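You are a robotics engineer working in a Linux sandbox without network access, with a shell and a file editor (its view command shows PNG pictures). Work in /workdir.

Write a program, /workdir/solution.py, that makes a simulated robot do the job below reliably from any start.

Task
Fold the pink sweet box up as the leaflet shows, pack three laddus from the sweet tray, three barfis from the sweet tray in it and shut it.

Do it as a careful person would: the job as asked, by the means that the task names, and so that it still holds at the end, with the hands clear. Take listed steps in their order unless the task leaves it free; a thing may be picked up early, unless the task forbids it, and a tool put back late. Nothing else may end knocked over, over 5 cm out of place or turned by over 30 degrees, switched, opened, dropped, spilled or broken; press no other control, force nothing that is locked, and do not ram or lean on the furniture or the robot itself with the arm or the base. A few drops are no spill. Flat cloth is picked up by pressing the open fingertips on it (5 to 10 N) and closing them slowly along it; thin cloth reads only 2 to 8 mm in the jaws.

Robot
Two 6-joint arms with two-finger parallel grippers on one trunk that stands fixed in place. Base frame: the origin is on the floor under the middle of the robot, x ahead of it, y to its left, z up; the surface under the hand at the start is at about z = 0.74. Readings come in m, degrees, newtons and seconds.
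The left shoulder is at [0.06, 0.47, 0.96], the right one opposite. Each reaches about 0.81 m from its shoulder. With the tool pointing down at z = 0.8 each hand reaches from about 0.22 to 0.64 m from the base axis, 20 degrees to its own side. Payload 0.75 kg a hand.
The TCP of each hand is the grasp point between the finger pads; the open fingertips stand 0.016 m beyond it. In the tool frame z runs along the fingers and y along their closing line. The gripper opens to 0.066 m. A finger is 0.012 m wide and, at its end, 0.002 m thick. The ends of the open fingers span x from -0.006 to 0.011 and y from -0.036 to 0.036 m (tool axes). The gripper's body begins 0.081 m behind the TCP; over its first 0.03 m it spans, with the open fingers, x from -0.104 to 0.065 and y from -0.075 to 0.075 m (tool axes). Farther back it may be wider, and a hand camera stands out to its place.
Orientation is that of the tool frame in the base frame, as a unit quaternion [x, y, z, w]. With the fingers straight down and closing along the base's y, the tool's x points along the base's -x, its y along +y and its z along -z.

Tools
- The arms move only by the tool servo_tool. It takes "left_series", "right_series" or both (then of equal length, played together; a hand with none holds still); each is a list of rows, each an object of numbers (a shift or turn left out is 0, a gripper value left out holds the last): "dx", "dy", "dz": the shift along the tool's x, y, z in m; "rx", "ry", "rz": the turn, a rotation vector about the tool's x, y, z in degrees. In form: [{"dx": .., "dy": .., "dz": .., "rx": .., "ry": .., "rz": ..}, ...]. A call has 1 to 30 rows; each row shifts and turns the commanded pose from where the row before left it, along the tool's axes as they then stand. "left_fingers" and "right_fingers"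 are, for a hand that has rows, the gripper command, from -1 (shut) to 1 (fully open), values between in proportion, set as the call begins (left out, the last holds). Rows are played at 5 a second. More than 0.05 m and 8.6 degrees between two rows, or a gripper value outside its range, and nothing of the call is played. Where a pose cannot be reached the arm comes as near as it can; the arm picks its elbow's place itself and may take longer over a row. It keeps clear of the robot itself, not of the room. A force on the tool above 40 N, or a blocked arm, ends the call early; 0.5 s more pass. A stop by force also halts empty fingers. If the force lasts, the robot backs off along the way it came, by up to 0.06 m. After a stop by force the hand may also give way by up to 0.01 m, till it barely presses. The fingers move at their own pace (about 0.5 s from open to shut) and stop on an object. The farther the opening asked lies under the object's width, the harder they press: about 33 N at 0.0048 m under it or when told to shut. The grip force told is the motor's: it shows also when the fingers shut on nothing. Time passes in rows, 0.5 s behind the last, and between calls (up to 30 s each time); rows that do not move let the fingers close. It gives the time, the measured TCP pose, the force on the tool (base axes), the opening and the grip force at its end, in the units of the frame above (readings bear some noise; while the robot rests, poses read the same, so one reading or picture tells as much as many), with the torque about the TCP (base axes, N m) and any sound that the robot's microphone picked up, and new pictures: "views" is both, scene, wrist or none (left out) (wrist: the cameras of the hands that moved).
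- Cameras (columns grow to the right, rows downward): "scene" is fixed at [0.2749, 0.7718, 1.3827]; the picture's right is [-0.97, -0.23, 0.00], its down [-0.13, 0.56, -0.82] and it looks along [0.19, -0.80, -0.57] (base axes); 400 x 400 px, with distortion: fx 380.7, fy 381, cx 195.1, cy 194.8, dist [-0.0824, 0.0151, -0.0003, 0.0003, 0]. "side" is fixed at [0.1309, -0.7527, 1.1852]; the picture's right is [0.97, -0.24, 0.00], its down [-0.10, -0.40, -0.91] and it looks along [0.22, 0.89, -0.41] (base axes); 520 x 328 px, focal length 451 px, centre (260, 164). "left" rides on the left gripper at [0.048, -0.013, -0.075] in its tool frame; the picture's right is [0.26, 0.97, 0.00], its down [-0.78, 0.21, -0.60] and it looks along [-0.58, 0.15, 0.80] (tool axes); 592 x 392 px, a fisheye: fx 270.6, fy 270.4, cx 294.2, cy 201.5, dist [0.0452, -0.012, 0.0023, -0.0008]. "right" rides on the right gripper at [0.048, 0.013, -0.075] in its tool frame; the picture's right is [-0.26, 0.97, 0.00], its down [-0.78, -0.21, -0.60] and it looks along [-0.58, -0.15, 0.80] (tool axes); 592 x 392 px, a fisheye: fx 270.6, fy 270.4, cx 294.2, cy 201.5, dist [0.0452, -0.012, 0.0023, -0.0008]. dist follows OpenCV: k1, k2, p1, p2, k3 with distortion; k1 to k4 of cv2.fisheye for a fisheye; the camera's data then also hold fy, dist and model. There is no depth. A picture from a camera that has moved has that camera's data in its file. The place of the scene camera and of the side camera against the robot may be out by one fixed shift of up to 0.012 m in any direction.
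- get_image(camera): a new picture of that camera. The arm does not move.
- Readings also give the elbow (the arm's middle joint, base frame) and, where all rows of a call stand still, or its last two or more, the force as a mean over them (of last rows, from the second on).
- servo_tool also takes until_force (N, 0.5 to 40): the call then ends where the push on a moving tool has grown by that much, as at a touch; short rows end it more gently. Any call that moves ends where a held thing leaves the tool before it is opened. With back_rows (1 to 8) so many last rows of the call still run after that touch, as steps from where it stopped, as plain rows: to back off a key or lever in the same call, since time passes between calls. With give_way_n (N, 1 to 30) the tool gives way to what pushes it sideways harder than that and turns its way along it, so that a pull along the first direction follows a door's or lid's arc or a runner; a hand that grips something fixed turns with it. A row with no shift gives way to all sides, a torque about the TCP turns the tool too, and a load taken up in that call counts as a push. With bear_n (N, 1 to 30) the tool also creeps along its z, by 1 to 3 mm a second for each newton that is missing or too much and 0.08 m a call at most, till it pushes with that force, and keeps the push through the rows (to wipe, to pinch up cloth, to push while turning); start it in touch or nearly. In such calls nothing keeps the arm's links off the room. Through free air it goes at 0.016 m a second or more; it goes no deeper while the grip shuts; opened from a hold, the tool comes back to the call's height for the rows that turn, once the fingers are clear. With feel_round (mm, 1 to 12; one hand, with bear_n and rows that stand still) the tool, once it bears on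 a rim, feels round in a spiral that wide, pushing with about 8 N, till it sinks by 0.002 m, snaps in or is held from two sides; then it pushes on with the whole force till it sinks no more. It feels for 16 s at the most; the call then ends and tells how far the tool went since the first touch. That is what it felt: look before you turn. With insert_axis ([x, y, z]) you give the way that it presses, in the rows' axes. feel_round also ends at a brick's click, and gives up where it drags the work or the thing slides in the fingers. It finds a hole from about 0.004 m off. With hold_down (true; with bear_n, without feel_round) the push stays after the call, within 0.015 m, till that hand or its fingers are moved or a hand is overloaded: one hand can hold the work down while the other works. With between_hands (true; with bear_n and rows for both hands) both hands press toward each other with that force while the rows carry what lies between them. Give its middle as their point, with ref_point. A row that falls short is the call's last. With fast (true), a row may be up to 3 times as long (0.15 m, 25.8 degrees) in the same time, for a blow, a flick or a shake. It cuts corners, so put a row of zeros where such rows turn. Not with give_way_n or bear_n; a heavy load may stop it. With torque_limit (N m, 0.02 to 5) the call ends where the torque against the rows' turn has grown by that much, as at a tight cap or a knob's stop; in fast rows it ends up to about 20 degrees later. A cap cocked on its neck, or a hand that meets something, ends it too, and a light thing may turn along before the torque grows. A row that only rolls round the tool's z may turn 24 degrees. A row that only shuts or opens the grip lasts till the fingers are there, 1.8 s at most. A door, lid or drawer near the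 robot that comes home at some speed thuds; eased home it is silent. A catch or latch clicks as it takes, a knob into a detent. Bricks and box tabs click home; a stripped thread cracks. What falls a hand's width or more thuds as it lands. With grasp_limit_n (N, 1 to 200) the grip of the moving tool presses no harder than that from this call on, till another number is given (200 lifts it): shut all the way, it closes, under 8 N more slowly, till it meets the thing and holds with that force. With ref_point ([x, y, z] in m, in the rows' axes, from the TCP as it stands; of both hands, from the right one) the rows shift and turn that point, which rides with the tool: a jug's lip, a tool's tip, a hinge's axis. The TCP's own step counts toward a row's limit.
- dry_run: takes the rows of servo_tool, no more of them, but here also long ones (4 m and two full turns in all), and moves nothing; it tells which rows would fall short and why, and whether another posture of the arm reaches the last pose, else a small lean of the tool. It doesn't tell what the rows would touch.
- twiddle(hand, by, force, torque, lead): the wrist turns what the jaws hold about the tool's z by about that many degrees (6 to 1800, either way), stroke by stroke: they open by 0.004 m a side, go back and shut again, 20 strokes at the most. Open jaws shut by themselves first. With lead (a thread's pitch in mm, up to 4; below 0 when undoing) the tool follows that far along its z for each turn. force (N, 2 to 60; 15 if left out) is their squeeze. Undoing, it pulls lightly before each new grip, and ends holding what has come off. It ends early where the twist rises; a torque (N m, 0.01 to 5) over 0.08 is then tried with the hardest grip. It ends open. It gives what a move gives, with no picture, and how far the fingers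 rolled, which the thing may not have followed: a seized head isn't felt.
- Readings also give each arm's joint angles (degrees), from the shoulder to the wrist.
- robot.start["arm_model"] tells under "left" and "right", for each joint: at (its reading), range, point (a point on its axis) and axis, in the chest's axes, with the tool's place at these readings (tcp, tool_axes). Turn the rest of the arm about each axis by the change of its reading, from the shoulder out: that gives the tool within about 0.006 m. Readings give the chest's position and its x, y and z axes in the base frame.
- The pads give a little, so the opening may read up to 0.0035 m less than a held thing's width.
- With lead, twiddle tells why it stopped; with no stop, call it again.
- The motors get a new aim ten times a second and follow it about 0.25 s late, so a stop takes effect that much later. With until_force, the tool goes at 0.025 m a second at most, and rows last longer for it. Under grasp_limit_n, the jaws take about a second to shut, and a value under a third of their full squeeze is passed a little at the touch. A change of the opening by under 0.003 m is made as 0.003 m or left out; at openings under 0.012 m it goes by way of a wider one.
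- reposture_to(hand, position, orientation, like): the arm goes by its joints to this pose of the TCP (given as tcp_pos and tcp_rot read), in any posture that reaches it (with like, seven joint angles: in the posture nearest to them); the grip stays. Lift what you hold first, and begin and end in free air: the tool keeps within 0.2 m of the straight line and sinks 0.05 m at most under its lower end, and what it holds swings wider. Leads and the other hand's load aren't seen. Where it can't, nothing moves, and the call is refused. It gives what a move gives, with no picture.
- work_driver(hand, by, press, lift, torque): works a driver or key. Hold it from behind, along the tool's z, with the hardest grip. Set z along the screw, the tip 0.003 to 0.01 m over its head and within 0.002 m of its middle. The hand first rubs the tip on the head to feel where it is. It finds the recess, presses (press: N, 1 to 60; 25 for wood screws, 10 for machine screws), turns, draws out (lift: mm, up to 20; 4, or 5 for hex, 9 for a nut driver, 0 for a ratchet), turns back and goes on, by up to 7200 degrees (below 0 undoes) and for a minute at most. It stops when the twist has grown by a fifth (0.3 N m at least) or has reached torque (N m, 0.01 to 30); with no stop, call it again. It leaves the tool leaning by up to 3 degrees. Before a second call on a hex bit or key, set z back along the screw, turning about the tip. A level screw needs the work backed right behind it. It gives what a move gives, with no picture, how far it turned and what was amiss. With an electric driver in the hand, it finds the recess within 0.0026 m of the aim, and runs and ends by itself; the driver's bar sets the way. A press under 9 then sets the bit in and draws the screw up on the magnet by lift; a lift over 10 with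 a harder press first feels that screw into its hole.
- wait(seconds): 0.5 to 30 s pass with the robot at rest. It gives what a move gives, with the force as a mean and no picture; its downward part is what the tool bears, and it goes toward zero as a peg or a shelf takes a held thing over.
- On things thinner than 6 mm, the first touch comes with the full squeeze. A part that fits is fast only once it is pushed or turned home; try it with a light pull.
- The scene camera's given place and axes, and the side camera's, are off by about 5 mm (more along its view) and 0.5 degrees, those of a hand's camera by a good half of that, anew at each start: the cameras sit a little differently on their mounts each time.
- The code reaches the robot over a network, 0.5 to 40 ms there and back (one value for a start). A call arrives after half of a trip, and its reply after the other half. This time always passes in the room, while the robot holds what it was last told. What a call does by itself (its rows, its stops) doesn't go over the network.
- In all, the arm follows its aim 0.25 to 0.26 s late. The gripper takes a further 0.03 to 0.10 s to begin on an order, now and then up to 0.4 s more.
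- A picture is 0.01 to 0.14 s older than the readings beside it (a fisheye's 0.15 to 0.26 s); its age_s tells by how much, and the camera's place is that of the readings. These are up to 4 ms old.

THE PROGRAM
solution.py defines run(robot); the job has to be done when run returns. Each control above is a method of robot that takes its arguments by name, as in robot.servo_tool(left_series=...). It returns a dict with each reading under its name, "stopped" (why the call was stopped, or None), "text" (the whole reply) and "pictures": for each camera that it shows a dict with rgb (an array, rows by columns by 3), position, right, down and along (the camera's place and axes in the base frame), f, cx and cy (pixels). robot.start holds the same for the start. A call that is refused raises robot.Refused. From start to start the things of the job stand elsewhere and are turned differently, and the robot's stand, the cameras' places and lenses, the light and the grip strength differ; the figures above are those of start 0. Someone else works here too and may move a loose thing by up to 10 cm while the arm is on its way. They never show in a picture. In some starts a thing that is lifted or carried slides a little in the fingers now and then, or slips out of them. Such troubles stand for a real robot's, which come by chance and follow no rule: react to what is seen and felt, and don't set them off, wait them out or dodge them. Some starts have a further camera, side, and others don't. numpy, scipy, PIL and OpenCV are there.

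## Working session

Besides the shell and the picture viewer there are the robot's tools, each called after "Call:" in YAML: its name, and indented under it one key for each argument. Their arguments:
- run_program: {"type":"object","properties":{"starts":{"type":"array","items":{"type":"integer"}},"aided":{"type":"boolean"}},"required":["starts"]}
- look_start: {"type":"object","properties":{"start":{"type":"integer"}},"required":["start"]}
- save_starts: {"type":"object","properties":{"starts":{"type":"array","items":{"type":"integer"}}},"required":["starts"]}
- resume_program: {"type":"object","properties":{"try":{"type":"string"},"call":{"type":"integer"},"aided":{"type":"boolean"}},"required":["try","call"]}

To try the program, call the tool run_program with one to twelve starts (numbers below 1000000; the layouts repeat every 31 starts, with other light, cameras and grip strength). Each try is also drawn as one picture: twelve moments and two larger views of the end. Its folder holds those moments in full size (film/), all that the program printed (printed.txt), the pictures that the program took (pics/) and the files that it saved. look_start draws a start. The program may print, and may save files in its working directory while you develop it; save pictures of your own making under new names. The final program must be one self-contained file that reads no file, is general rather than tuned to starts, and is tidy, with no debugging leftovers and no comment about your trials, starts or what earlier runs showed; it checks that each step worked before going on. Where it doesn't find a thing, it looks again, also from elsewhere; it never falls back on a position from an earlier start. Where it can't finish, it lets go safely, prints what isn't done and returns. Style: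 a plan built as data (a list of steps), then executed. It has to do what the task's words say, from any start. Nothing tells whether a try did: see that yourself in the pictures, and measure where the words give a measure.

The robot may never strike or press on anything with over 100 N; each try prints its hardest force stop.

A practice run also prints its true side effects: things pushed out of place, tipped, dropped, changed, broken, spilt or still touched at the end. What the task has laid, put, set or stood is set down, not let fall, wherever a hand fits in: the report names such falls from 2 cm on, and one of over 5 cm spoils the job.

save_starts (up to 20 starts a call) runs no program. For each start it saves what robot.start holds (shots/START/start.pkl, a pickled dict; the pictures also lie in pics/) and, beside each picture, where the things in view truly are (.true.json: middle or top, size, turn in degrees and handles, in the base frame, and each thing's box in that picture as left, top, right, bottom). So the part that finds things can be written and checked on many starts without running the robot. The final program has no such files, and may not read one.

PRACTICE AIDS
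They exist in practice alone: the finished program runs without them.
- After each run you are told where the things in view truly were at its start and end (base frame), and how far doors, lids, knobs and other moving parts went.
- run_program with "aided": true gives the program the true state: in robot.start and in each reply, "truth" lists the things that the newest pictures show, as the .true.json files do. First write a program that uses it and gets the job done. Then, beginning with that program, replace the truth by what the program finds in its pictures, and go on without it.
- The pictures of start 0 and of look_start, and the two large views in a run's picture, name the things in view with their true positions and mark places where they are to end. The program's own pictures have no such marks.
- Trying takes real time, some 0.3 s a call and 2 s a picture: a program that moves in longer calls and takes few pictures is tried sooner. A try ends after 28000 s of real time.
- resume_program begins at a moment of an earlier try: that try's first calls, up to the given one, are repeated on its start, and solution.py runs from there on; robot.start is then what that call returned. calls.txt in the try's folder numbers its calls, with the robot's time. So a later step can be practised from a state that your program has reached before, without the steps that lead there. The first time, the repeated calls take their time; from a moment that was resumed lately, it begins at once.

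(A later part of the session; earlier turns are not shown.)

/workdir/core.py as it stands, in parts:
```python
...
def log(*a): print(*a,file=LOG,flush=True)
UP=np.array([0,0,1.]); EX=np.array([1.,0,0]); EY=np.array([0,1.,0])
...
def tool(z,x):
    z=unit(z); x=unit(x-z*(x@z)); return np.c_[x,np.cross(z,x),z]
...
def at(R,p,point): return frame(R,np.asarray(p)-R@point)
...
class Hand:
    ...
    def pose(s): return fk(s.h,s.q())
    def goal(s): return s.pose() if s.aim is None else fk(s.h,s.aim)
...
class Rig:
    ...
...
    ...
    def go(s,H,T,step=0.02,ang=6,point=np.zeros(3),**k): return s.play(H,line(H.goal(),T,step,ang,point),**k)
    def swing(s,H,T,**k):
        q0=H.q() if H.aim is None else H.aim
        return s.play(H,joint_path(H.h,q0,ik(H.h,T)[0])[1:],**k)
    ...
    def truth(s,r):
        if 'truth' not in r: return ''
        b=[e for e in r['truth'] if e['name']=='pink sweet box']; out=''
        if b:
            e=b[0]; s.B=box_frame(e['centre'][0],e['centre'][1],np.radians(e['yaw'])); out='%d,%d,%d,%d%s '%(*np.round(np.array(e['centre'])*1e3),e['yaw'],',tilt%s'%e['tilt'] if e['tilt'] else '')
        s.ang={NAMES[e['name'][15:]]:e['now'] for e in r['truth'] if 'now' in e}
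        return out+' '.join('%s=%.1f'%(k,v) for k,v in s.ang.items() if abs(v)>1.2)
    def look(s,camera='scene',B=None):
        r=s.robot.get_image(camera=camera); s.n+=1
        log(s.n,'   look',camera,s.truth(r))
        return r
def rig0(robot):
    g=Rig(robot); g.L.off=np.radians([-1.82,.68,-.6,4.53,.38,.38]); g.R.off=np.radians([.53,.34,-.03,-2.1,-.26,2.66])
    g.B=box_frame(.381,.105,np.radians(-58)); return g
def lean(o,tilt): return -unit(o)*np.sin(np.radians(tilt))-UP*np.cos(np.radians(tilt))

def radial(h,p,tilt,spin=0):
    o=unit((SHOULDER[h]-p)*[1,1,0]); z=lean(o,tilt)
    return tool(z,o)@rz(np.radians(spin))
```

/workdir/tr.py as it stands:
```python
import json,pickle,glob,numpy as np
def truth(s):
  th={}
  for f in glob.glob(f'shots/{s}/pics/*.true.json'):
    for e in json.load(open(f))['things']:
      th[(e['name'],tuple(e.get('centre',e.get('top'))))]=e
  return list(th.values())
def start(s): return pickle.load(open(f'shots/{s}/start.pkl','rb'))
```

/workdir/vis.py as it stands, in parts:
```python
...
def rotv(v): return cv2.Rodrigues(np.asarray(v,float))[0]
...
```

```bash
cd /workdir
cat > solution.py <<'E'
import sys; sys.path.insert(0,'/workdir')
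from core import *
def run(robot):
    g=rig0(robot); L,R=g.L,g.R
    P=lambda x,y,z:put(g.B,[x/1e3,y/1e3,z/1e3-CARD/2])
    X,Y=g.B[:3,0],g.B[:3,1]; o=-X; w=0.016
    g.swing(L,at(tool(lean(o,45),-Y),P(-150,0,60),tip(-1,w)),f=w,tag='over')
    Rr=radial('right',P(20,-20,0),40,90)
    g.swing(R,at(Rr,P(20,-20,50),tip()),f=0,tag='R over')
    g.go(R,at(Rr,P(20,-20,5),tip()),tag='R near',step=0.008)
    g.play(R,[R.goal()]*4,push=-UP*18,tag='R press')
    tilt,N=45,5
    Rl=tool(lean(o,tilt),-Y); sd=np.sign(Rl[:,1]@o); tp=tip(sd,w); L.point=tp; h=2*np.sin(np.radians(tilt))
    g.go(L,at(Rl,P(-146,0,15),tp),tag='over',point=tp)
    g.go(L,at(Rl,P(-142,0,h),tp),tag='touch',step=0.003,push=-UP*1)
    g.go(L,at(Rl,P(-136.5,0,h+.5),tp),tag='meet',step=0.002)
    g.play(L,[L.goal()]*3,push=X*N-UP*0,tag='push')
    c=P(-91.5,0,1.4); e=put(L.pose(),tp)-c; log('edge at',put(inv(g.B),c+e)*1e3)
    pt=lambda a,r:c+rotv(Y*np.radians(a))@(-X*r-UP*0.0014)
    for a in (3,6,10,15,20,25,30,35,40,45):
        Q=rotv(Y*np.radians(a))
        g.go(L,at(Rl,c+Q@e,tp),push=Q@(X*N+UP*min(a/5,2.5)),tag=f'arc {a}',step=0.002)
    g.go(L,at(Rl,pt(40,.055),tp),tag='off',push=UP*0,step=0.004)
    g.go(L,at(Rl,P(-146,0,5),tp),tag='down',step=0.005)
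    g.go(L,at(Rl,pt(12,.036),tp),tag='under',step=0.003)
    a0=12
    for a1,hold in((70,0),(90,0),(90,30),(90,0),(110,0),(125,0),(125,30),(140,0),(155,0),(170,0)):
        g.play(L,[at(Rl,pt(a,.036),tp) for a in np.arange(a0,a1+1,5)],tag=f'to {a1}')
        if hold: g.r=robot.wait(seconds=hold); log('held',g.truth(g.r))
        a0=a1-55
        g.play(L,[at(Rl,pt(a,.036),tp) for a in np.arange(a1,a0-1,-5)],tag=f'back')
    g.r=robot.wait(seconds=30); log('rest',g.truth(g.r))
    g.look('left')
E
```

```text
(no output)
```

Call:
run_program:
  starts: [0]
  aided: true

```text
start 0: the program ran to its end; ended at 186 s after 45 calls; force stops 0; side effects: sweet box is still touched; sweet box left side is still touched; picture: runs/012_start0/film.png
truly, at the start (base frame, m): pink sweet box middle [0.381, 0.105, 0.741], turned -58.0 degrees; laddu middle [0.314, -0.228, 0.76], turned -97.0 degrees; pink sweet box inside top [0.383, 0.106, 0.743], turned -58.0 degrees; laddu middle [0.464, -0.22, 0.76], turned -177.0 degrees; laddu middle [0.389, -0.224, 0.76], turned -137.0 degrees; barfi middle [0.46, -0.144, 0.754], turned 89.0 degrees; barfi middle [0.385, -0.148, 0.754], turned 94.0 degrees; barfi middle [0.31, -0.152, 0.754], turned 99.0 degrees; sweet tray middle [0.387, -0.186, 0.747], turned 93.0 degrees; pink sweet box front wall middle [0.304, 0.056, 0.741], turned to -0.0 degrees (shut 90.0, open 0.0); pink sweet box wall top middle [0.282, 0.043, 0.741], turned to -0.0 degrees (shut 90.0, open 0.0); pink sweet box inner wall middle [0.26, 0.029, 0.741], turned to 0.0 degrees (shut 90.0, open 0.0); pink sweet box left front ear middle [0.241, 0.152, 0.741], turned to -0.0 degrees (shut 90.0, open 0.0); pink sweet box left side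 middle [0.321, 0.202, 0.741], turned to 0.0 degrees (shut 90.0, open 0.0); pink sweet box right front ear middle [0.362, -0.041, 0.741], turned to -0.0 degrees (shut 90.0, open 0.0); pink sweet box right side middle [0.442, 0.008, 0.741], turned to 0.0 degrees (shut 90.0, open 0.0)
truly, at the end (base frame, m): pink sweet box middle [0.385, 0.104, 0.741], turned -58.0 degrees; laddu middle [0.314, -0.228, 0.76], turned -97.0 degrees; pink sweet box inside top [0.387, 0.105, 0.743], turned -58.0 degrees; laddu middle [0.464, -0.22, 0.76], turned -177.0 degrees; laddu middle [0.389, -0.224, 0.76], turned -137.0 degrees; barfi middle [0.46, -0.144, 0.754], turned 89.0 degrees; barfi middle [0.385, -0.148, 0.754], turned 94.0 degrees; barfi middle [0.31, -0.152, 0.754], turned 99.0 degrees; pink sweet box left side middle [0.341, 0.176, 0.763], turned to 107.9 degrees (shut 90.0, open 0.0); pink sweet box front wall middle [0.307, 0.056, 0.742], turned to 0.0 degrees (shut 90.0, open 0.0); pink sweet box left back ear middle [0.407, 0.233, 0.767], turned to -35.4 degrees (shut 90.0, open 0.0); pink sweet box right side middle [0.445, 0.007, 0.742], turned to 0.0 degrees (shut 90.0, open 0.0); pink sweet box wall top middle [0.285, 0.042, 0.742], turned to -0.0 degrees (shut 90.0, open 0.0); pink sweet box left front ear middle [0.257, 0.143, 0.768], turned to -35.4 degrees (shut 90.0, open 0.0); pink sweet box right front ear middle [0.365, -0.043, 0.742], turned to 0.0 degrees (shut 90.0, open 0.0); pink sweet box inner wall middle [0.264, 0.029, 0.742], turned to -0.0 degrees (shut 90.0, open 0.0)
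truly, parts that move: pink sweet box front wall turns from 90 (shut) to 0 (open) degrees: -0 at the start, -0 to -0 on the way, 0 at the end; pink sweet box wall top turns from 90 (shut) to 0 (open) degrees: -0 at the start, -0 to -0 on the way, -0 at the end; pink sweet box inner wall turns from 90 (shut) to 0 (open) degrees: 0 at the start, 0 to 0 on the way, -0 at the end; pink sweet box left front ear turns from 90 (shut) to 0 (open) degrees: -0 at the start, -71.8 to -0 on the way, -35.4 at the end; pink sweet box left side turns from 90 (shut) to 0 (open) degrees: 0 at the start, 0 to 159.7 on the way, 107.9 at the end; pink sweet box right front ear turns from 90 (shut) to 0 (open) degrees: -0 at the start, -0 to -0 on the way, 0 at the end; pink sweet box right side turns from 90 (shut) to 0 (open) degrees: 0 at the start, 0 to 0 on the way, 0 at the end; pink sweet box left back ear turns from 90 (shut) to 0 (open) degrees: 0 at the start, -71.7 to 0 on the way, -35.4 at the end
```

```bash
cd /workdir; grep -v -e over $(./last)/log.txt | cut -c1-200
```

```text
3 r R near e0.2,1.1,-1.0|0.3 F-4,-3,3 o0.0 23.9 382,106,741,-58  
4 r R press e0.5,1.4,-1.7|0.3 F0,2,20 o0.0 24.0 382,106,741,-58  
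6 l touch e0.0,-2.0,0.5|0.8 F-1,1,1 o15.9 0.0 382,106,741,-58  
7 l meet e0.2,-2.1,-0.3|0.7 F-2,3,1 o15.5 0.0 382,106,741,-58  
8 l push e0.9,-2.5,-0.0|0.5 F-6,9,3 o16.6 3.2 382,106,741,-58  
edge at [-133.9   -0.7    0.5]
9 l arc 3 e0.8,-0.2,-0.6|0.7 F-6,10,-4 o17.0 4.4 382,106,741,-58  
10 l arc 6 e2.0,-0.3,0.4|0.4 F-5,10,-4 o17.0 3.9 383,105,741,-58 sideL=4.5 
11 l arc 10 e2.0,-0.3,-0.3|0.3 F-5,9,-5 o17.0 4.3 383,105,741,-58 sideL=7.4 
12 l arc 15 e1.9,-0.3,-0.1|0.1 F-6,10,-4 o17.0 3.8 383,105,741,-58 sideL=12.1 
13 l arc 20 e1.9,-0.5,1.0|0.3 F-4,8,-4 o16.6 3.6 383,105,741,-58 sideL=18.0 
14 l arc 25 e1.8,0.0,0.6|0.5 F-5,9,-3 o17.0 3.9 383,105,741,-58 sideL=21.9 
15 l arc 30 e2.1,0.1,1.0|0.6 F-6,10,-3 o16.6 2.9 383,105,741,-58 sideL=26.8 
16 l arc 35 e1.5,0.5,0.3|0.7 F-6,10,-0 o16.6 3.0 383,105,741,-58 sideL=30.8 
17 l arc 40 e1.9,-0.4,2.0|0.6 F-5,8,-0 o16.6 2.4 383,105,741,-58 sideL=37.9 
18 l arc 45 e2.7,-1.1,3.0|0.6 F-4,9,1 o16.3 2.1 384,105,741,-58 sideL=44.6 
19 l off e1.5,-3.7,3.6|0.9 F1,-0,-3 o15.9 0.1 384,105,741,-58 sideL=17.6 
20 l down e0.1,-2.9,1.5|0.8 F2,-2,3 o15.9 0.1 384,105,741,-58 sideL=17.6 
21 l under e0.3,-1.7,-0.4|0.8 F-1,2,-3 o15.9 0.0 384,105,741,-58 sideL=17.6 
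22 l to 70 e-1.5,1.8,-1.1|0.6 F-3,5,-3 o16.3 2.1 384,105,741,-58 sideL=57.0 
23 l back e0.4,-2.6,0.7|0.7 F1,0,1 o15.9 0.1 384,105,741,-58 sideL=26.8 
24 l to 90 e-1.3,0.4,2.1|0.3 F-4,3,-0 o16.3 0.9 384,105,741,-58 sideL=82.8 
25 l back e0.5,-2.5,1.4|0.7 F0,-0,1 o15.9 0.0 384,105,741,-58 sideL=40.4 
26 l to 90 e-0.2,0.1,2.9|0.3 F-4,4,-0 o16.3 1.5 384,105,741,-58 sideL=84.1 
held 384,105,741,-58 sideL=88.7
27 l back e1.0,-3.0,1.3|0.8 F0,0,1 o15.9 0.0 384,105,741,-58 sideL=51.3 
28 l to 90 e0.4,-0.7,4.1|0.4 F-3,3,-1 o16.3 1.7 384,105,741,-58 sideL=85.5 
29 l back e1.4,-2.5,1.2|0.9 F1,-1,1 o15.9 0.1 384,105,741,-58 sideL=51.3 
30 l to 110 e1.1,1.2,0.0|0.7 F-3,4,2 o15.9 1.0 384,105,741,-58 sideL=103.1 
31 l back e1.0,-2.0,1.9|0.5 F1,-0,2 o15.9 0.0 384,105,741,-58 sideL=55.3 
32 l to 125 e0.7,1.1,0.6|0.6 F-4,5,2 o15.9 1.0 384,105,741,-58 sideL=118.8 
33 l back e2.0,-2.6,4.1|0.8 F1,-1,-2 o15.9 0.2 384,105,741,-58 sideL=71.8 
34 l to 125 e1.0,1.0,0.3|0.7 F-3,4,2 o15.9 0.7 384,105,741,-58 sideL=119.2 
held 384,105,741,-58 sideL=122.3
35 l back e1.8,-2.4,3.4|0.7 F1,-0,-1 o15.9 0.0 384,105,741,-58 sideL=72.4 
36 l to 140 e1.1,-0.1,1.3|0.6 F-4,6,5 o15.9 0.0 384,105,741,-58 sideL=135.3 fearL=-1.3 
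37 l back e1.6,-2.6,3.1|0.8 F2,-1,-3 o15.9 0.1 384,105,741,-58 sideL=84.8 bearL=-1.3 fearL=-1.3 
38 l to 155 e1.0,0.1,4.5|0.8 F-12,13,19 o15.5 0.0 384,104,741,-58 sideL=146.0 bearL=-22.9 fearL=-22.9 
39 l back e1.6,-2.4,3.1|0.4 F1,-0,-2 o15.9 0.2 384,104,741,-58 sideL=97.5 bearL=-11.8 fearL=-11.8 
40 l to 170 e1.9,-0.9,6.0|1.0 F-9,10,17 o15.5 0.0 385,104,741,-58 sideL=159.7 bearL=-71.7 fearL=-71.8 
41 l back e2.0,-2.1,3.1|0.7 F2,-0,-1 o15.9 0.2 385,104,741,-58 sideL=109.9 bearL=-35.4 fearL=-35.4 
rest 385,104,741,-58 sideL=107.9 bearL=-35.4 fearL=-35.4
42    look left 385,104,741,-58 sideL=107.9 bearL=-35.4 fearL=-35.4
```

```bash
cd /workdir && ls && cat core.py
```

```text
__pycache__
cal1.py
cal2.py
cam.py
core.py
ex.py
fin1.py
fin2.py
gen1.py
kin.py
kp1.py
last
mont.py
o1.py
pics
runs
shots
solution.py
start0
tr.py
v
vis.py
from kin import *
import pickle,time
np.set_printoptions(suppress=True,precision=1,linewidth=220)
LOG=open('log.txt','w')
RAW=open('raw.pkl','wb')
def log(*a): print(*a,file=LOG,flush=True)
UP=np.array([0,0,1.]); EX=np.array([1.,0,0]); EY=np.array([0,1.,0])
BAND=np.radians([.1,.8,.4,.2,.15,.15]); BIAS=np.radians([0,.22,.2,0,.1,0])
STIFF=np.array([50,255,210,14,100,10.])
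NAMES={'left side':'sideL','right side':'sideR','front wall':'front','wall top':'top','inner wall':'inner','back wall':'back','lid':'lid','lid flap':'tuck','left front ear':'fearL','right front ear':'fearR','left back ear':'bearL','right back ear':'bearR','left lid wing':'wingL','right lid wing':'wingR'}
def unit(v): return np.asarray(v,float)/np.linalg.norm(v)
def tool(z,x):
    z=unit(z); x=unit(x-z*(x@z)); return np.c_[x,np.cross(z,x),z]
def tip(side=0,opening=0.066): return np.array([.0035,side*opening/2,.014])
def at(R,p,point): return frame(R,np.asarray(p)-R@point)
def line(A,B,step=0.02,ang=6,point=np.zeros(3)):
    a,b=put(A,point),put(B,point); w=gap(A,B)[3:]
    n=max(1,int(np.ceil(max(np.linalg.norm(b-a)/step,np.degrees(np.linalg.norm(w))/ang))))
    return [at(rotv(w*i/n)@A[:3,:3],a+(b-a)*i/n,point) for i in range(1,n+1)]
class Hand:
    def __init__(s,rig,h):
        s.rig=rig; s.h=h; s.off=np.zeros(6); s.cmd=tcp(rig.r,h); s.lead=np.zeros(6); s.aim=None; s.push=np.zeros(3); s.point=tip()
    def q(s): return ik(s.h,tcp(s.rig.r,s.h),joints(s.rig.r,s.h))[0]+s.off
    def pose(s): return fk(s.h,s.q())
    def goal(s): return s.pose() if s.aim is None else fk(s.h,s.aim)
    def rows(s,path,comp=True,push=None):
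        q=s.q() if s.aim is None else s.aim; out=[s.cmd]
        f0=s.push; f1=s.push if push is None else np.asarray(push,float); s.push=f1
        for i,T in enumerate(path):
            qn,m=ik(s.h,T,q)
            if m<0: log('  !! unreachable',m,np.degrees(qn))
            if comp: s.lead=np.clip(s.lead+(qn-q)*3,-BAND,BAND)
            F=f0+(f1-f0)*(i+1)/len(path); J=fk(s.h,qn,True)[1]
            give=J.T@np.r_[F,np.cross(T[:3,:3]@s.point,F)]/STIFF
            q=qn; G=fk(s.h,q-s.off+s.lead-BIAS+give)
            out+=line(out[-1],G,0.045,8.2)
        s.aim=q; s.cmd=out[-1]
        return rows_of(out)
class Rig:
    def __init__(s,robot):
        s.robot=robot; s.r=robot.start; s.L=Hand(s,'left'); s.R=Hand(s,'right'); s.n=0
    def play(s,H,path,f=None,tag='',comp=True,push=None,**k):
        rows=H.rows(path,comp,push)
        if f is not None: k[H.h+'_fingers']=float(np.clip(f/0.033-1,-1,1))
        views=k.pop('views',None)
        for i in range(0,len(rows),30):
            if views and i+30>=len(rows): k['views']=views
            s.r=s.robot.servo_tool(**{H.h+'_series':rows[i:i+30]},**k); s.n+=1
        r=s.r; e=gap(H.goal(),H.pose())
        pickle.dump((H.h,tag,H.cmd,{a:b for a,b in r.items() if a not in('pictures','text')}),RAW); RAW.flush()
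        if r['stopped'] or any('out of reach' in a for a in r):
            H.cmd=tcp(r,H.h); H.aim=None; H.lead=np.zeros(6)
        extra={a[:25]:str(b)[:150] for a,b in r.items() if not a.startswith(('left_','right_','chest')) and a not in('text','truth','pictures','clock') and b and 'allow' not in a and 'so far' not in a}
        log(s.n,H.h[0],tag,'e%.1f,%.1f,%.1f|%.1f'%(*e[:3]*1e3,np.degrees(np.linalg.norm(e[3:]))),'F%.0f,%.0f,%.0f'%tuple(r[H.h+'_wrist_force']),'o%.1f'%(r[H.h+'_opening']*1e3),r[H.h+'_grip_force'],s.truth(r),extra or '')
        return r
    def go(s,H,T,step=0.02,ang=6,point=np.zeros(3),**k): return s.play(H,line(H.goal(),T,step,ang,point),**k)
    def swing(s,H,T,**k):
        q0=H.q() if H.aim is None else H.aim
        return s.play(H,joint_path(H.h,q0,ik(H.h,T)[0])[1:],**k)
    def settle(s,H,n=3,tol=0.0008,**k):
        for i in range(n):
            if np.linalg.norm(gap(H.goal(),H.pose())[:3])<tol: break
            e=H.aim-H.q(); big=np.abs(e)>np.radians([.04,.05,.06,.15,.12,.3])
            new=np.where(e*H.lead>0,H.lead+0.8*e,np.sign(e)*BAND*0.8)
            H.lead=np.where(big,new,H.lead)
            s.play(H,[H.goal()],tag='settle',comp=False,**k)
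    def truth(s,r):
        if 'truth' not in r: return ''
        b=[e for e in r['truth'] if e['name']=='pink sweet box']; out=''
        if b:
            e=b[0]; s.B=box_frame(e['centre'][0],e['centre'][1],np.radians(e['yaw'])); out='%d,%d,%d,%d%s '%(*np.round(np.array(e['centre'])*1e3),e['yaw'],',tilt%s'%e['tilt'] if e['tilt'] else '')
        s.ang={NAMES[e['name'][15:]]:e['now'] for e in r['truth'] if 'now' in e}
        return out+' '.join('%s=%.1f'%(k,v) for k,v in s.ang.items() if abs(v)>1.2)
    def look(s,camera='scene',B=None):
        r=s.robot.get_image(camera=camera); s.n+=1
        log(s.n,'   look',camera,s.truth(r))
        return r
def rig0(robot):
    g=Rig(robot); g.L.off=np.radians([-1.82,.68,-.6,4.53,.38,.38]); g.R.off=np.radians([.53,.34,-.03,-2.1,-.26,2.66])
    g.B=box_frame(.381,.105,np.radians(-58)); return g
def lean(o,tilt): return -unit(o)*np.sin(np.radians(tilt))-UP*np.cos(np.radians(tilt))

def radial(h,p,tilt,spin=0):
    o=unit((SHOULDER[h]-p)*[1,1,0]); z=lean(o,tilt)
    return tool(z,o)@rz(np.radians(spin))
```

```bash
cd /workdir && cat kin.py && cat vis.py && cat cal1.py && cat solution.py
```

```text
from vis import *
JOINTS=[0,1,3,4,5,6]
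LOW=np.radians([-175,-104,2,-175,-105,-175]); HIGH=np.radians([175,70,178,175,126,175])
def rx(a): c,s=np.cos(a),np.sin(a); return np.array([[1,0,0],[0,c,-s],[0,s,c]])
def ry(a): c,s=np.cos(a),np.sin(a); return np.array([[c,0,s],[0,1,0],[-s,0,c]])
def rz(a): c,s=np.cos(a),np.sin(a); return np.array([[c,-s,0],[s,c,0],[0,0,1]])
LINKS=np.array([[0,0,0],[.0595,0,.3],[0,0,.2],[0,0,.1],[0,0,.105],[0,0,.095]])
SHOULDER={'left':np.array([.06,.47,.96]),'right':np.array([.06,-.47,.96])}
SIGN={'left':np.array([-1,1,1,-1,1,-1.]),'right':np.ones(6)}
def joints(r,h): return np.radians(r[h+'_joint angles'])[JOINTS]*SIGN[h]
def fk(h,q,full=False):
    R=np.eye(3); p=SHOULDER[h]; ax=[]; pt=[]
    for i,f in enumerate((rz,ry,ry,rz,ry,rz)):
        ax.append(R[:,2 if f is rz else 1]); pt.append(p)
        R=R@f(q[i]); p=p+R@LINKS[i]
    T=frame(R,p)
    if not full: return T
    ax=np.array(ax); pt=np.array(pt)
    return T,np.r_[np.cross(ax,p-pt).T,ax.T],pt
UPPER=np.hypot(.0595,.3); BEND=np.arctan2(.0595,.3)
def ik(h,T,near=None,flip=None):
    """joint angles and how far inside its limits the arm is (radians; negative: out of reach)"""
    w=T[:3,3]-0.2*T[:3,2]-SHOULDER[h]
    q1=np.arctan2(w[1],w[0]); d=np.linalg.norm(w)
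    c=(d*d-UPPER**2-0.09)/(0.6*UPPER); e=np.arccos(np.clip(c,-1,1))
    q2=np.arctan2(np.hypot(w[0],w[1]),w[2])-np.arctan2(.3*np.sin(e),UPPER+.3*np.cos(e))-BEND
    q3=e+BEND
    M=(rz(q1)@ry(q2+q3)).T@T[:3,:3]
    q5=np.arccos(np.clip(M[2,2],-1,1)); q4=np.arctan2(M[1,2],M[0,2]); q6=np.arctan2(M[2,1],-M[2,0])
    wrap=lambda a:(a+np.pi)%(2*np.pi)-np.pi
    A=np.array([q1,q2,q3,q4,q5,q6]); B=np.array([q1,q2,q3,wrap(q4+np.pi),-q5,wrap(q6+np.pi)])
    q=A if near is None or np.abs(A-near).sum()<=np.abs(B-near).sum() else B
    return q,min((q-LOW).min(),(HIGH-q).min(),e-0.2 if c<1 else -0.2-(c-1)*5)
def gap(A,B): return np.r_[B[:3,3]-A[:3,3],cv2.Rodrigues(B[:3,:3]@A[:3,:3].T)[0].ravel()]
def tcp(r,h): return frame(Rot.from_quat(r[h+'_tcp_rot']).as_matrix(),r[h+'_tcp_pos'])
def rows_of(path):
    out=[]
    for A,B in zip(path,path[1:]):
        d=inv(A)@B; v=np.r_[d[:3,3],np.degrees(cv2.Rodrigues(d[:3,:3])[0].ravel())]
        out.append(dict(zip(('dx','dy','dz','rx','ry','rz'),map(float,v))))
    return out
def joint_path(h,q0,q1,step=0.035,ang=7.5):
    n=1
    while True:
        P=[fk(h,q0+(q1-q0)*i/n) for i in range(n+1)]
        g=np.array([gap(a,b) for a,b in zip(P,P[1:])])
        k=max(np.linalg.norm(g[:,:3],axis=1).max()/step,np.degrees(np.linalg.norm(g[:,3:],axis=1).max())/ang,np.degrees(np.abs(q1-q0).max())/n/12)
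        if k<=1: return P
        n=int(np.ceil(n*k))
DOWN=np.diag([-1.,1,-1])
import cv2, numpy as np
from scipy.spatial.transform import Rotation as Rot
TABLE=0.74; CARD=0.0028
def rotv(v): return cv2.Rodrigues(np.asarray(v,float))[0]
def frame(R=None,p=(0,0,0)):
    T=np.eye(4); T[:3,3]=p
    if R is not None: T[:3,:3]=R
    return T
def inv(T): return frame(T[:3,:3].T,-T[:3,:3].T@T[:3,3])
def put(T,P): return np.asarray(P,float)@T[:3,:3].T+T[:3,3]
def box_frame(x,y,yaw): return frame(rotv([0,0,yaw]),(x,y,TABLE+CARD/2))
def _panels():
    P={}
    def add(name,parent,pivot,axis,poly):
        poly=np.array(poly,float)/1000
        if cv2.contourArea(poly.astype(np.float32)*1000,True)<0: poly=poly[::-1]
        P[name]=dict(parent=parent,pivot=np.r_[pivot,0]/1000,axis=np.r_[axis,0.],poly=np.c_[poly,np.zeros(len(poly))])
    rect=lambda w,a,b:[(-w,a),(w,a),(w,b),(-w,b)]
    add('base',None,(0,0),(1,0),rect(91.5,-69,69))
    add('front','base',(0,-69),(-1,0),rect(91.5,-114,-69))
    add('top','front',(0,-114),(-1,0),rect(88,-120.8,-114))
    add('inner','top',(0,-120.8),(-1,0),rect(88,-165,-120.8))
    add('back','base',(0,69),(1,0),rect(91.5,69,114))
    add('lid','back',(0,114),(1,0),rect(86.8,114,242))
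    add('tuck','lid',(0,242),(1,0),[(-82,242),(82,242),(72,281),(-72,281)])
    for n,s in(('L',-1),('R',1)):
        m=lambda pts:[(s*a,b) for a,b in pts]
        add('side'+n,'base',(s*91.5,0),(0,-s),m([(91.5,-65.7),(136.5,-65.7),(136.5,65.7),(91.5,65.7)]))
        add('fear'+n,'side'+n,(0,-65.7),(-1,0),m([(94.5,-65.7),(94.5,-126),(126,-126),(135,-109),(135,-65.7)]))
        add('bear'+n,'side'+n,(0,65.7),(1,0),m([(94.5,65.7),(94.5,117),(126,117),(135,99),(135,65.7)]))
        add('wing'+n,'lid',(s*86.8,0),(0,-s),m([(86.8,119),(104,127),(117,143),(125,162),(125,222),(86.8,238)]))
    return P
PANELS=_panels()
def panel_frames(angles,panels=PANELS):
    F={}
    for n,p in panels.items():
        R=rotv(p['axis']*np.radians(angles.get(n,0.)))
        F[n]=np.eye(4) if p['parent'] is None else F[p['parent']]@frame(R,p['pivot']-R@p['pivot'])
    return F
def cam_frame(c):
    R=np.array([c['right'],c['down'],c['along']],float).T
    U,_,V=np.linalg.svd(R)
    return frame(U@V,c['position'])
def pixels(c,P):
    x,y,z=P[...,0],P[...,1],P[...,2]
    f=c['f']; fy=c.get('fy',f); k=c.get('dist')
    if c.get('model')=='fisheye':
        r=np.hypot(x,y)+1e-12; t=np.arctan2(r,z); t2=t*t
        g=t*(1+t2*(k[0]+t2*(k[1]+t2*(k[2]+t2*k[3]))))/r
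        u,v=x*g,y*g
    else:
        z=np.maximum(z,1e-3); u,v=x/z,y/z
        if k is not None:
            r2=np.minimum(u*u+v*v,2); g=1+r2*(k[0]+r2*(k[1]+r2*k[4]))
            u,v=u*g+2*k[2]*u*v+k[3]*(r2+2*u*u), v*g+k[2]*(r2+2*v*v)+2*k[3]*u*v
    return np.stack([f*u+c['cx'],fy*v+c['cy']],-1)
def sample(im,uv):
    uv=uv.astype(np.float32)
    return cv2.remap(im,uv[...,0],uv[...,1],cv2.INTER_LINEAR,borderMode=cv2.BORDER_CONSTANT)
def chroma(rgb):
    l=np.log(rgb.astype(np.float32)+6)
    return np.stack([l[...,0]-l[...,1],l[...,2]-l[...,1]],-1)
def hits(F,eye,P,margin=0.):
    """distance fraction at which each ray eye->P first meets each panel (inf if it misses)"""
    out=np.full((len(PANELS),len(P)),np.inf)
    for i,(n,p) in enumerate(PANELS.items()):
        Ti=inv(F[n]); e=put(Ti,eye); d=put(Ti,P)-e
        s=-e[2]/np.where(np.abs(d[:,2])<1e-9,1e-9,d[:,2])
        q=e[:2]+s[:,None]*d[:,:2]
        a=p['poly'][:,:2]; t=np.roll(a,-1,0)-a; nrm=np.c_[t[:,1],-t[:,0]]/np.linalg.norm(t,axis=1)[:,None]
        ok=((q@nrm.T-(a*nrm).sum(1))<margin).all(1)&(s>0)
        out[i,ok]=s[ok]
    return out
def _edges(step=0.005):
    rows=[]
    for i,(n,p) in enumerate(PANELS.items()):
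        for k,(a,b) in enumerate(zip(p['poly'],np.roll(p['poly'],-1,0))):
            L=np.linalg.norm(b-a); t=(b-a)/L; m=int((L-0.004)/step)
            for s in (np.arange(m)+0.5)/max(m,1):
                rows.append(np.r_[a+t*(0.002+s*(L-0.004)),t,t[1],-t[0],0,i,k])
    return np.array(rows)
EDGES=_edges()
def edge_points(F,eye):
    """visible outline points of the box in its own frame: rows index, point, tangent, outward direction"""
    Fs=np.array(list(F.values()))[EDGES[:,9].astype(int)]
    R=Fs[:,:3,:3]; mul=lambda v:np.einsum('nij,nj->ni',R,v)
    P=mul(EDGES[:,:3])+Fs[:,:3,3]; t=mul(EDGES[:,3:6]); o=mul(EDGES[:,6:9]); z=R[:,:,2]
    v=P-eye; d=np.linalg.norm(v,axis=1); v/=d[:,None]
    w=np.cross(v,t); w/=np.linalg.norm(w,axis=1)[:,None]+1e-9
    w*=np.sign((w*o).sum(1))[:,None]
    side=np.sign((w*z).sum(1))
    return P+z*side[:,None]*CARD/2,t,w,d,side
from vis import *
import cam,sys
from tr import *
def find_edges(c,T,F,reach,pink,both=False):
    """T: box -> camera. silhouette matches"""
    eye=inv(T)[:3,3]
    P,t,w,d,side=edge_points(F,eye)
    own=EDGES[:,9].astype(int); n=np.arange(len(P))
    H=hits(F,eye,P+w*0.002); H[own,n]=np.inf
    H2=hits(F,eye,P+w*0.005); H2[own,n]=np.inf
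    keep=np.isinf(H.min(0))&np.isinf(H2.min(0))
    uv=pixels(c,put(T,P)); tt=pixels(c,put(T,P+t*0.001))-uv; ww=pixels(c,put(T,P+w*0.001))-uv
    nn=np.c_[tt[:,1],-tt[:,0]]; nn/=np.linalg.norm(nn,axis=1)[:,None]+1e-9; nn*=np.sign((nn*ww).sum(1))[:,None]
    h,wd=c['rgb'].shape[:2]
    keep&=(uv[:,0]>3)&(uv[:,0]<wd-4)&(uv[:,1]>3)&(uv[:,1]<h-4)
    idx=np.nonzero(keep)[0]; uv=uv[idx]; nn=nn[idx]
    s=np.arange(-reach-3,reach+3.01,0.5)
    prof=sample(c['f32'],uv[:,None]+nn[:,None]*s[None,:,None])
    a,b=prof[:,:-12],prof[:,12:]
    pk=lambda x:np.exp(-((chroma(x)-pink)**2).sum(-1)/(2*0.10**2))*np.clip((x.sum(-1)-100)/60,0,1)
    dark=np.clip((b.sum(-1)-110)/40,0,1)
    g=np.linalg.norm(prof[:,7:-5]-prof[:,5:-7],axis=-1)
    sc=pk(a)*(1-pk(b))*dark*g*np.exp(-0.5*(s[6:-6]/(reach*0.8))**2)
    k=sc.argmax(1); m=np.arange(len(k))
    ok=(sc[m,k]>4)
    # subpixel: area of the inside colour
    A,B=a[m,k],b[m,k]; win=prof[m[:,None],k[:,None]+np.arange(13)]
    fr=((win-B[:,None])*(A-B)[:,None]).sum(-1)/(((A-B)**2).sum(-1)[:,None]+1e-6)
    off=s[k]+0.5*(np.clip(fr,0,1).sum(1)-0.5)
    return idx[ok],P[idx][ok],(uv+nn*off[:,None])[ok],nn[ok]
def fit_cam(c,T,angles={},reaches=(25,20,12,8,5,4,4)):
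    c['f32']=c['rgb'].astype(np.float32); F=panel_frames(angles)
    g=np.array([(x,y,0) for x in np.linspace(-.08,.08,9) for y in np.linspace(-.1,.2,15)])
    col=sample(c['f32'],pixels(c,put(T,g))[None])[0]; ch=chroma(col)
    ok=(col.sum(1)>200)&(ch[:,0]>0.12)&(ch[:,1]>-0.12)
    pink=np.median(ch[ok],0)
    for reach in reaches:
        idx,P,uv,nn=find_edges(c,T,F,reach,pink)
        for it in range(4):
            Q=put(T,P); r=((pixels(c,Q)-uv)*nn).sum(1)
            J=np.stack([((pixels(c,Q+1e-5*dq)-uv)*nn).sum(1)-r for dq in [np.cross(e,Q) for e in np.eye(3)]+list(np.eye(3))],1)/1e-5
            wt=1/(1+(r/max(reach/5,0.7))**2)
            A=J.T@(J*wt[:,None])+np.diag([1/0.05**2]*3+[1/0.02**2]*3)
            dx=-np.linalg.solve(A,J.T@(wt*r))
            T=frame(rotv(dx[:3]),dx[3:])@T
    return T,idx,r,uv,A
def draw(c,T,angles={},uv=None,k=2):
    im=cv2.resize(c['rgb'],None,fx=k,fy=k,interpolation=cv2.INTER_CUBIC); F=panel_frames(angles)
    for n,p in PANELS.items():
        a=p['poly']; pts=np.concatenate([np.linspace(u,v,10) for u,v in zip(a,np.roll(a,-1,0))])
        q=(pixels(c,put(T@F[n],pts))+0.5)*k-0.5
        cv2.polylines(im,[np.int32(q*16)],True,(0,255,255),1,cv2.LINE_AA,4)
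    if uv is not None:
        for u in uv: cv2.circle(im,tuple(np.int32(((u+0.5)*k-0.5)*16)),20,(0,255,0),-1,cv2.LINE_AA,4)
    return im
def true_box(th):
    b=[e for e in th if e['name']=='pink sweet box'][0]
    return box_frame(b['centre'][0],b['centre'][1],np.radians(b['yaw']))
if __name__=='__main__':
  np.set_printoptions(suppress=True,precision=1,linewidth=200)
  import collections; acc=collections.defaultdict(list)
  for s in range(31):
    B=true_box(truth(s)); out=[]
    for n in('left','scene'):
        c=cam.load(f'shots/{s}/pics/000_{n}.png'); C=cam_frame(c)
        T,idx,r,uv,A=fit_cam(c,inv(C)@B)
        Ct=B@inv(T); 
        out+=[n,len(r),'%.2f'%np.median(np.abs(r)),(Ct[:3,3]-C[:3,3])*1e3,Rot.from_matrix(Ct[:3,:3]@C[:3,:3].T).as_rotvec(degrees=True)]
        if s==0 and n=='left': cam.save('v/a.png',draw(c,T,uv=uv))
        if n=='left':
          d=np.linalg.norm(put(T,EDGES[idx,:3]),axis=1)
          for i,rr,dd in zip(idx,r,d):
            if abs(rr)<3: acc[tuple(EDGES[i,9:11].astype(int))].append(-rr*dd/c['f']*1e3)
    print(s,*out)
  names=list(PANELS)
  for k in sorted(acc): 
    a=PANELS[names[k[0]]]['poly']; print(names[k[0]],a[k[1],:2]*1e3,a[(k[1]+1)%len(a),:2]*1e3,len(acc[k]),'%.2f'%np.median(acc[k]))
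import sys; sys.path.insert(0,'/workdir')
from core import *
def run(robot):
    g=rig0(robot); L,R=g.L,g.R
    P=lambda x,y,z:put(g.B,[x/1e3,y/1e3,z/1e3-CARD/2])
    X,Y=g.B[:3,0],g.B[:3,1]; o=-X; w=0.016
    g.swing(L,at(tool(lean(o,45),-Y),P(-150,0,60),tip(-1,w)),f=w,tag='over')
    Rr=radial('right',P(20,-20,0),40,90)
    g.swing(R,at(Rr,P(20,-20,50),tip()),f=0,tag='R over')
    g.go(R,at(Rr,P(20,-20,5),tip()),tag='R near',step=0.008)
    g.play(R,[R.goal()]*4,push=-UP*18,tag='R press')
    tilt,N=45,5
    Rl=tool(lean(o,tilt),-Y); sd=np.sign(Rl[:,1]@o); tp=tip(sd,w); L.point=tp; h=2*np.sin(np.radians(tilt))
    g.go(L,at(Rl,P(-146,0,15),tp),tag='over',point=tp)
    g.go(L,at(Rl,P(-142,0,h),tp),tag='touch',step=0.003,push=-UP*1)
    g.go(L,at(Rl,P(-136.5,0,h+.5),tp),tag='meet',step=0.002)
    g.play(L,[L.goal()]*3,push=X*N-UP*0,tag='push')
    c=P(-91.5,0,1.4); e=put(L.pose(),tp)-c; log('edge at',put(inv(g.B),c+e)*1e3)
    pt=lambda a,r:c+rotv(Y*np.radians(a))@(-X*r-UP*0.0014)
    for a in (3,6,10,15,20,25,30,35,40,45):
        Q=rotv(Y*np.radians(a))
        g.go(L,at(Rl,c+Q@e,tp),push=Q@(X*N+UP*min(a/5,2.5)),tag=f'arc {a}',step=0.002)
    g.go(L,at(Rl,pt(40,.055),tp),tag='off',push=UP*0,step=0.004)
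    g.go(L,at(Rl,P(-146,0,5),tp),tag='down',step=0.005)
    g.go(L,at(Rl,pt(12,.036),tp),tag='under',step=0.003)
    a0=12
    for a1,hold in((70,0),(90,0),(90,30),(90,0),(110,0),(125,0),(125,30),(140,0),(155,0),(170,0)):
        g.play(L,[at(Rl,pt(a,.036),tp) for a in np.arange(a0,a1+1,5)],tag=f'to {a1}')
        if hold: g.r=robot.wait(seconds=hold); log('held',g.truth(g.r))
        a0=a1-55
        g.play(L,[at(Rl,pt(a,.036),tp) for a in np.arange(a1,a0-1,-5)],tag=f'back')
    g.r=robot.wait(seconds=30); log('rest',g.truth(g.r))
    g.look('left')
```

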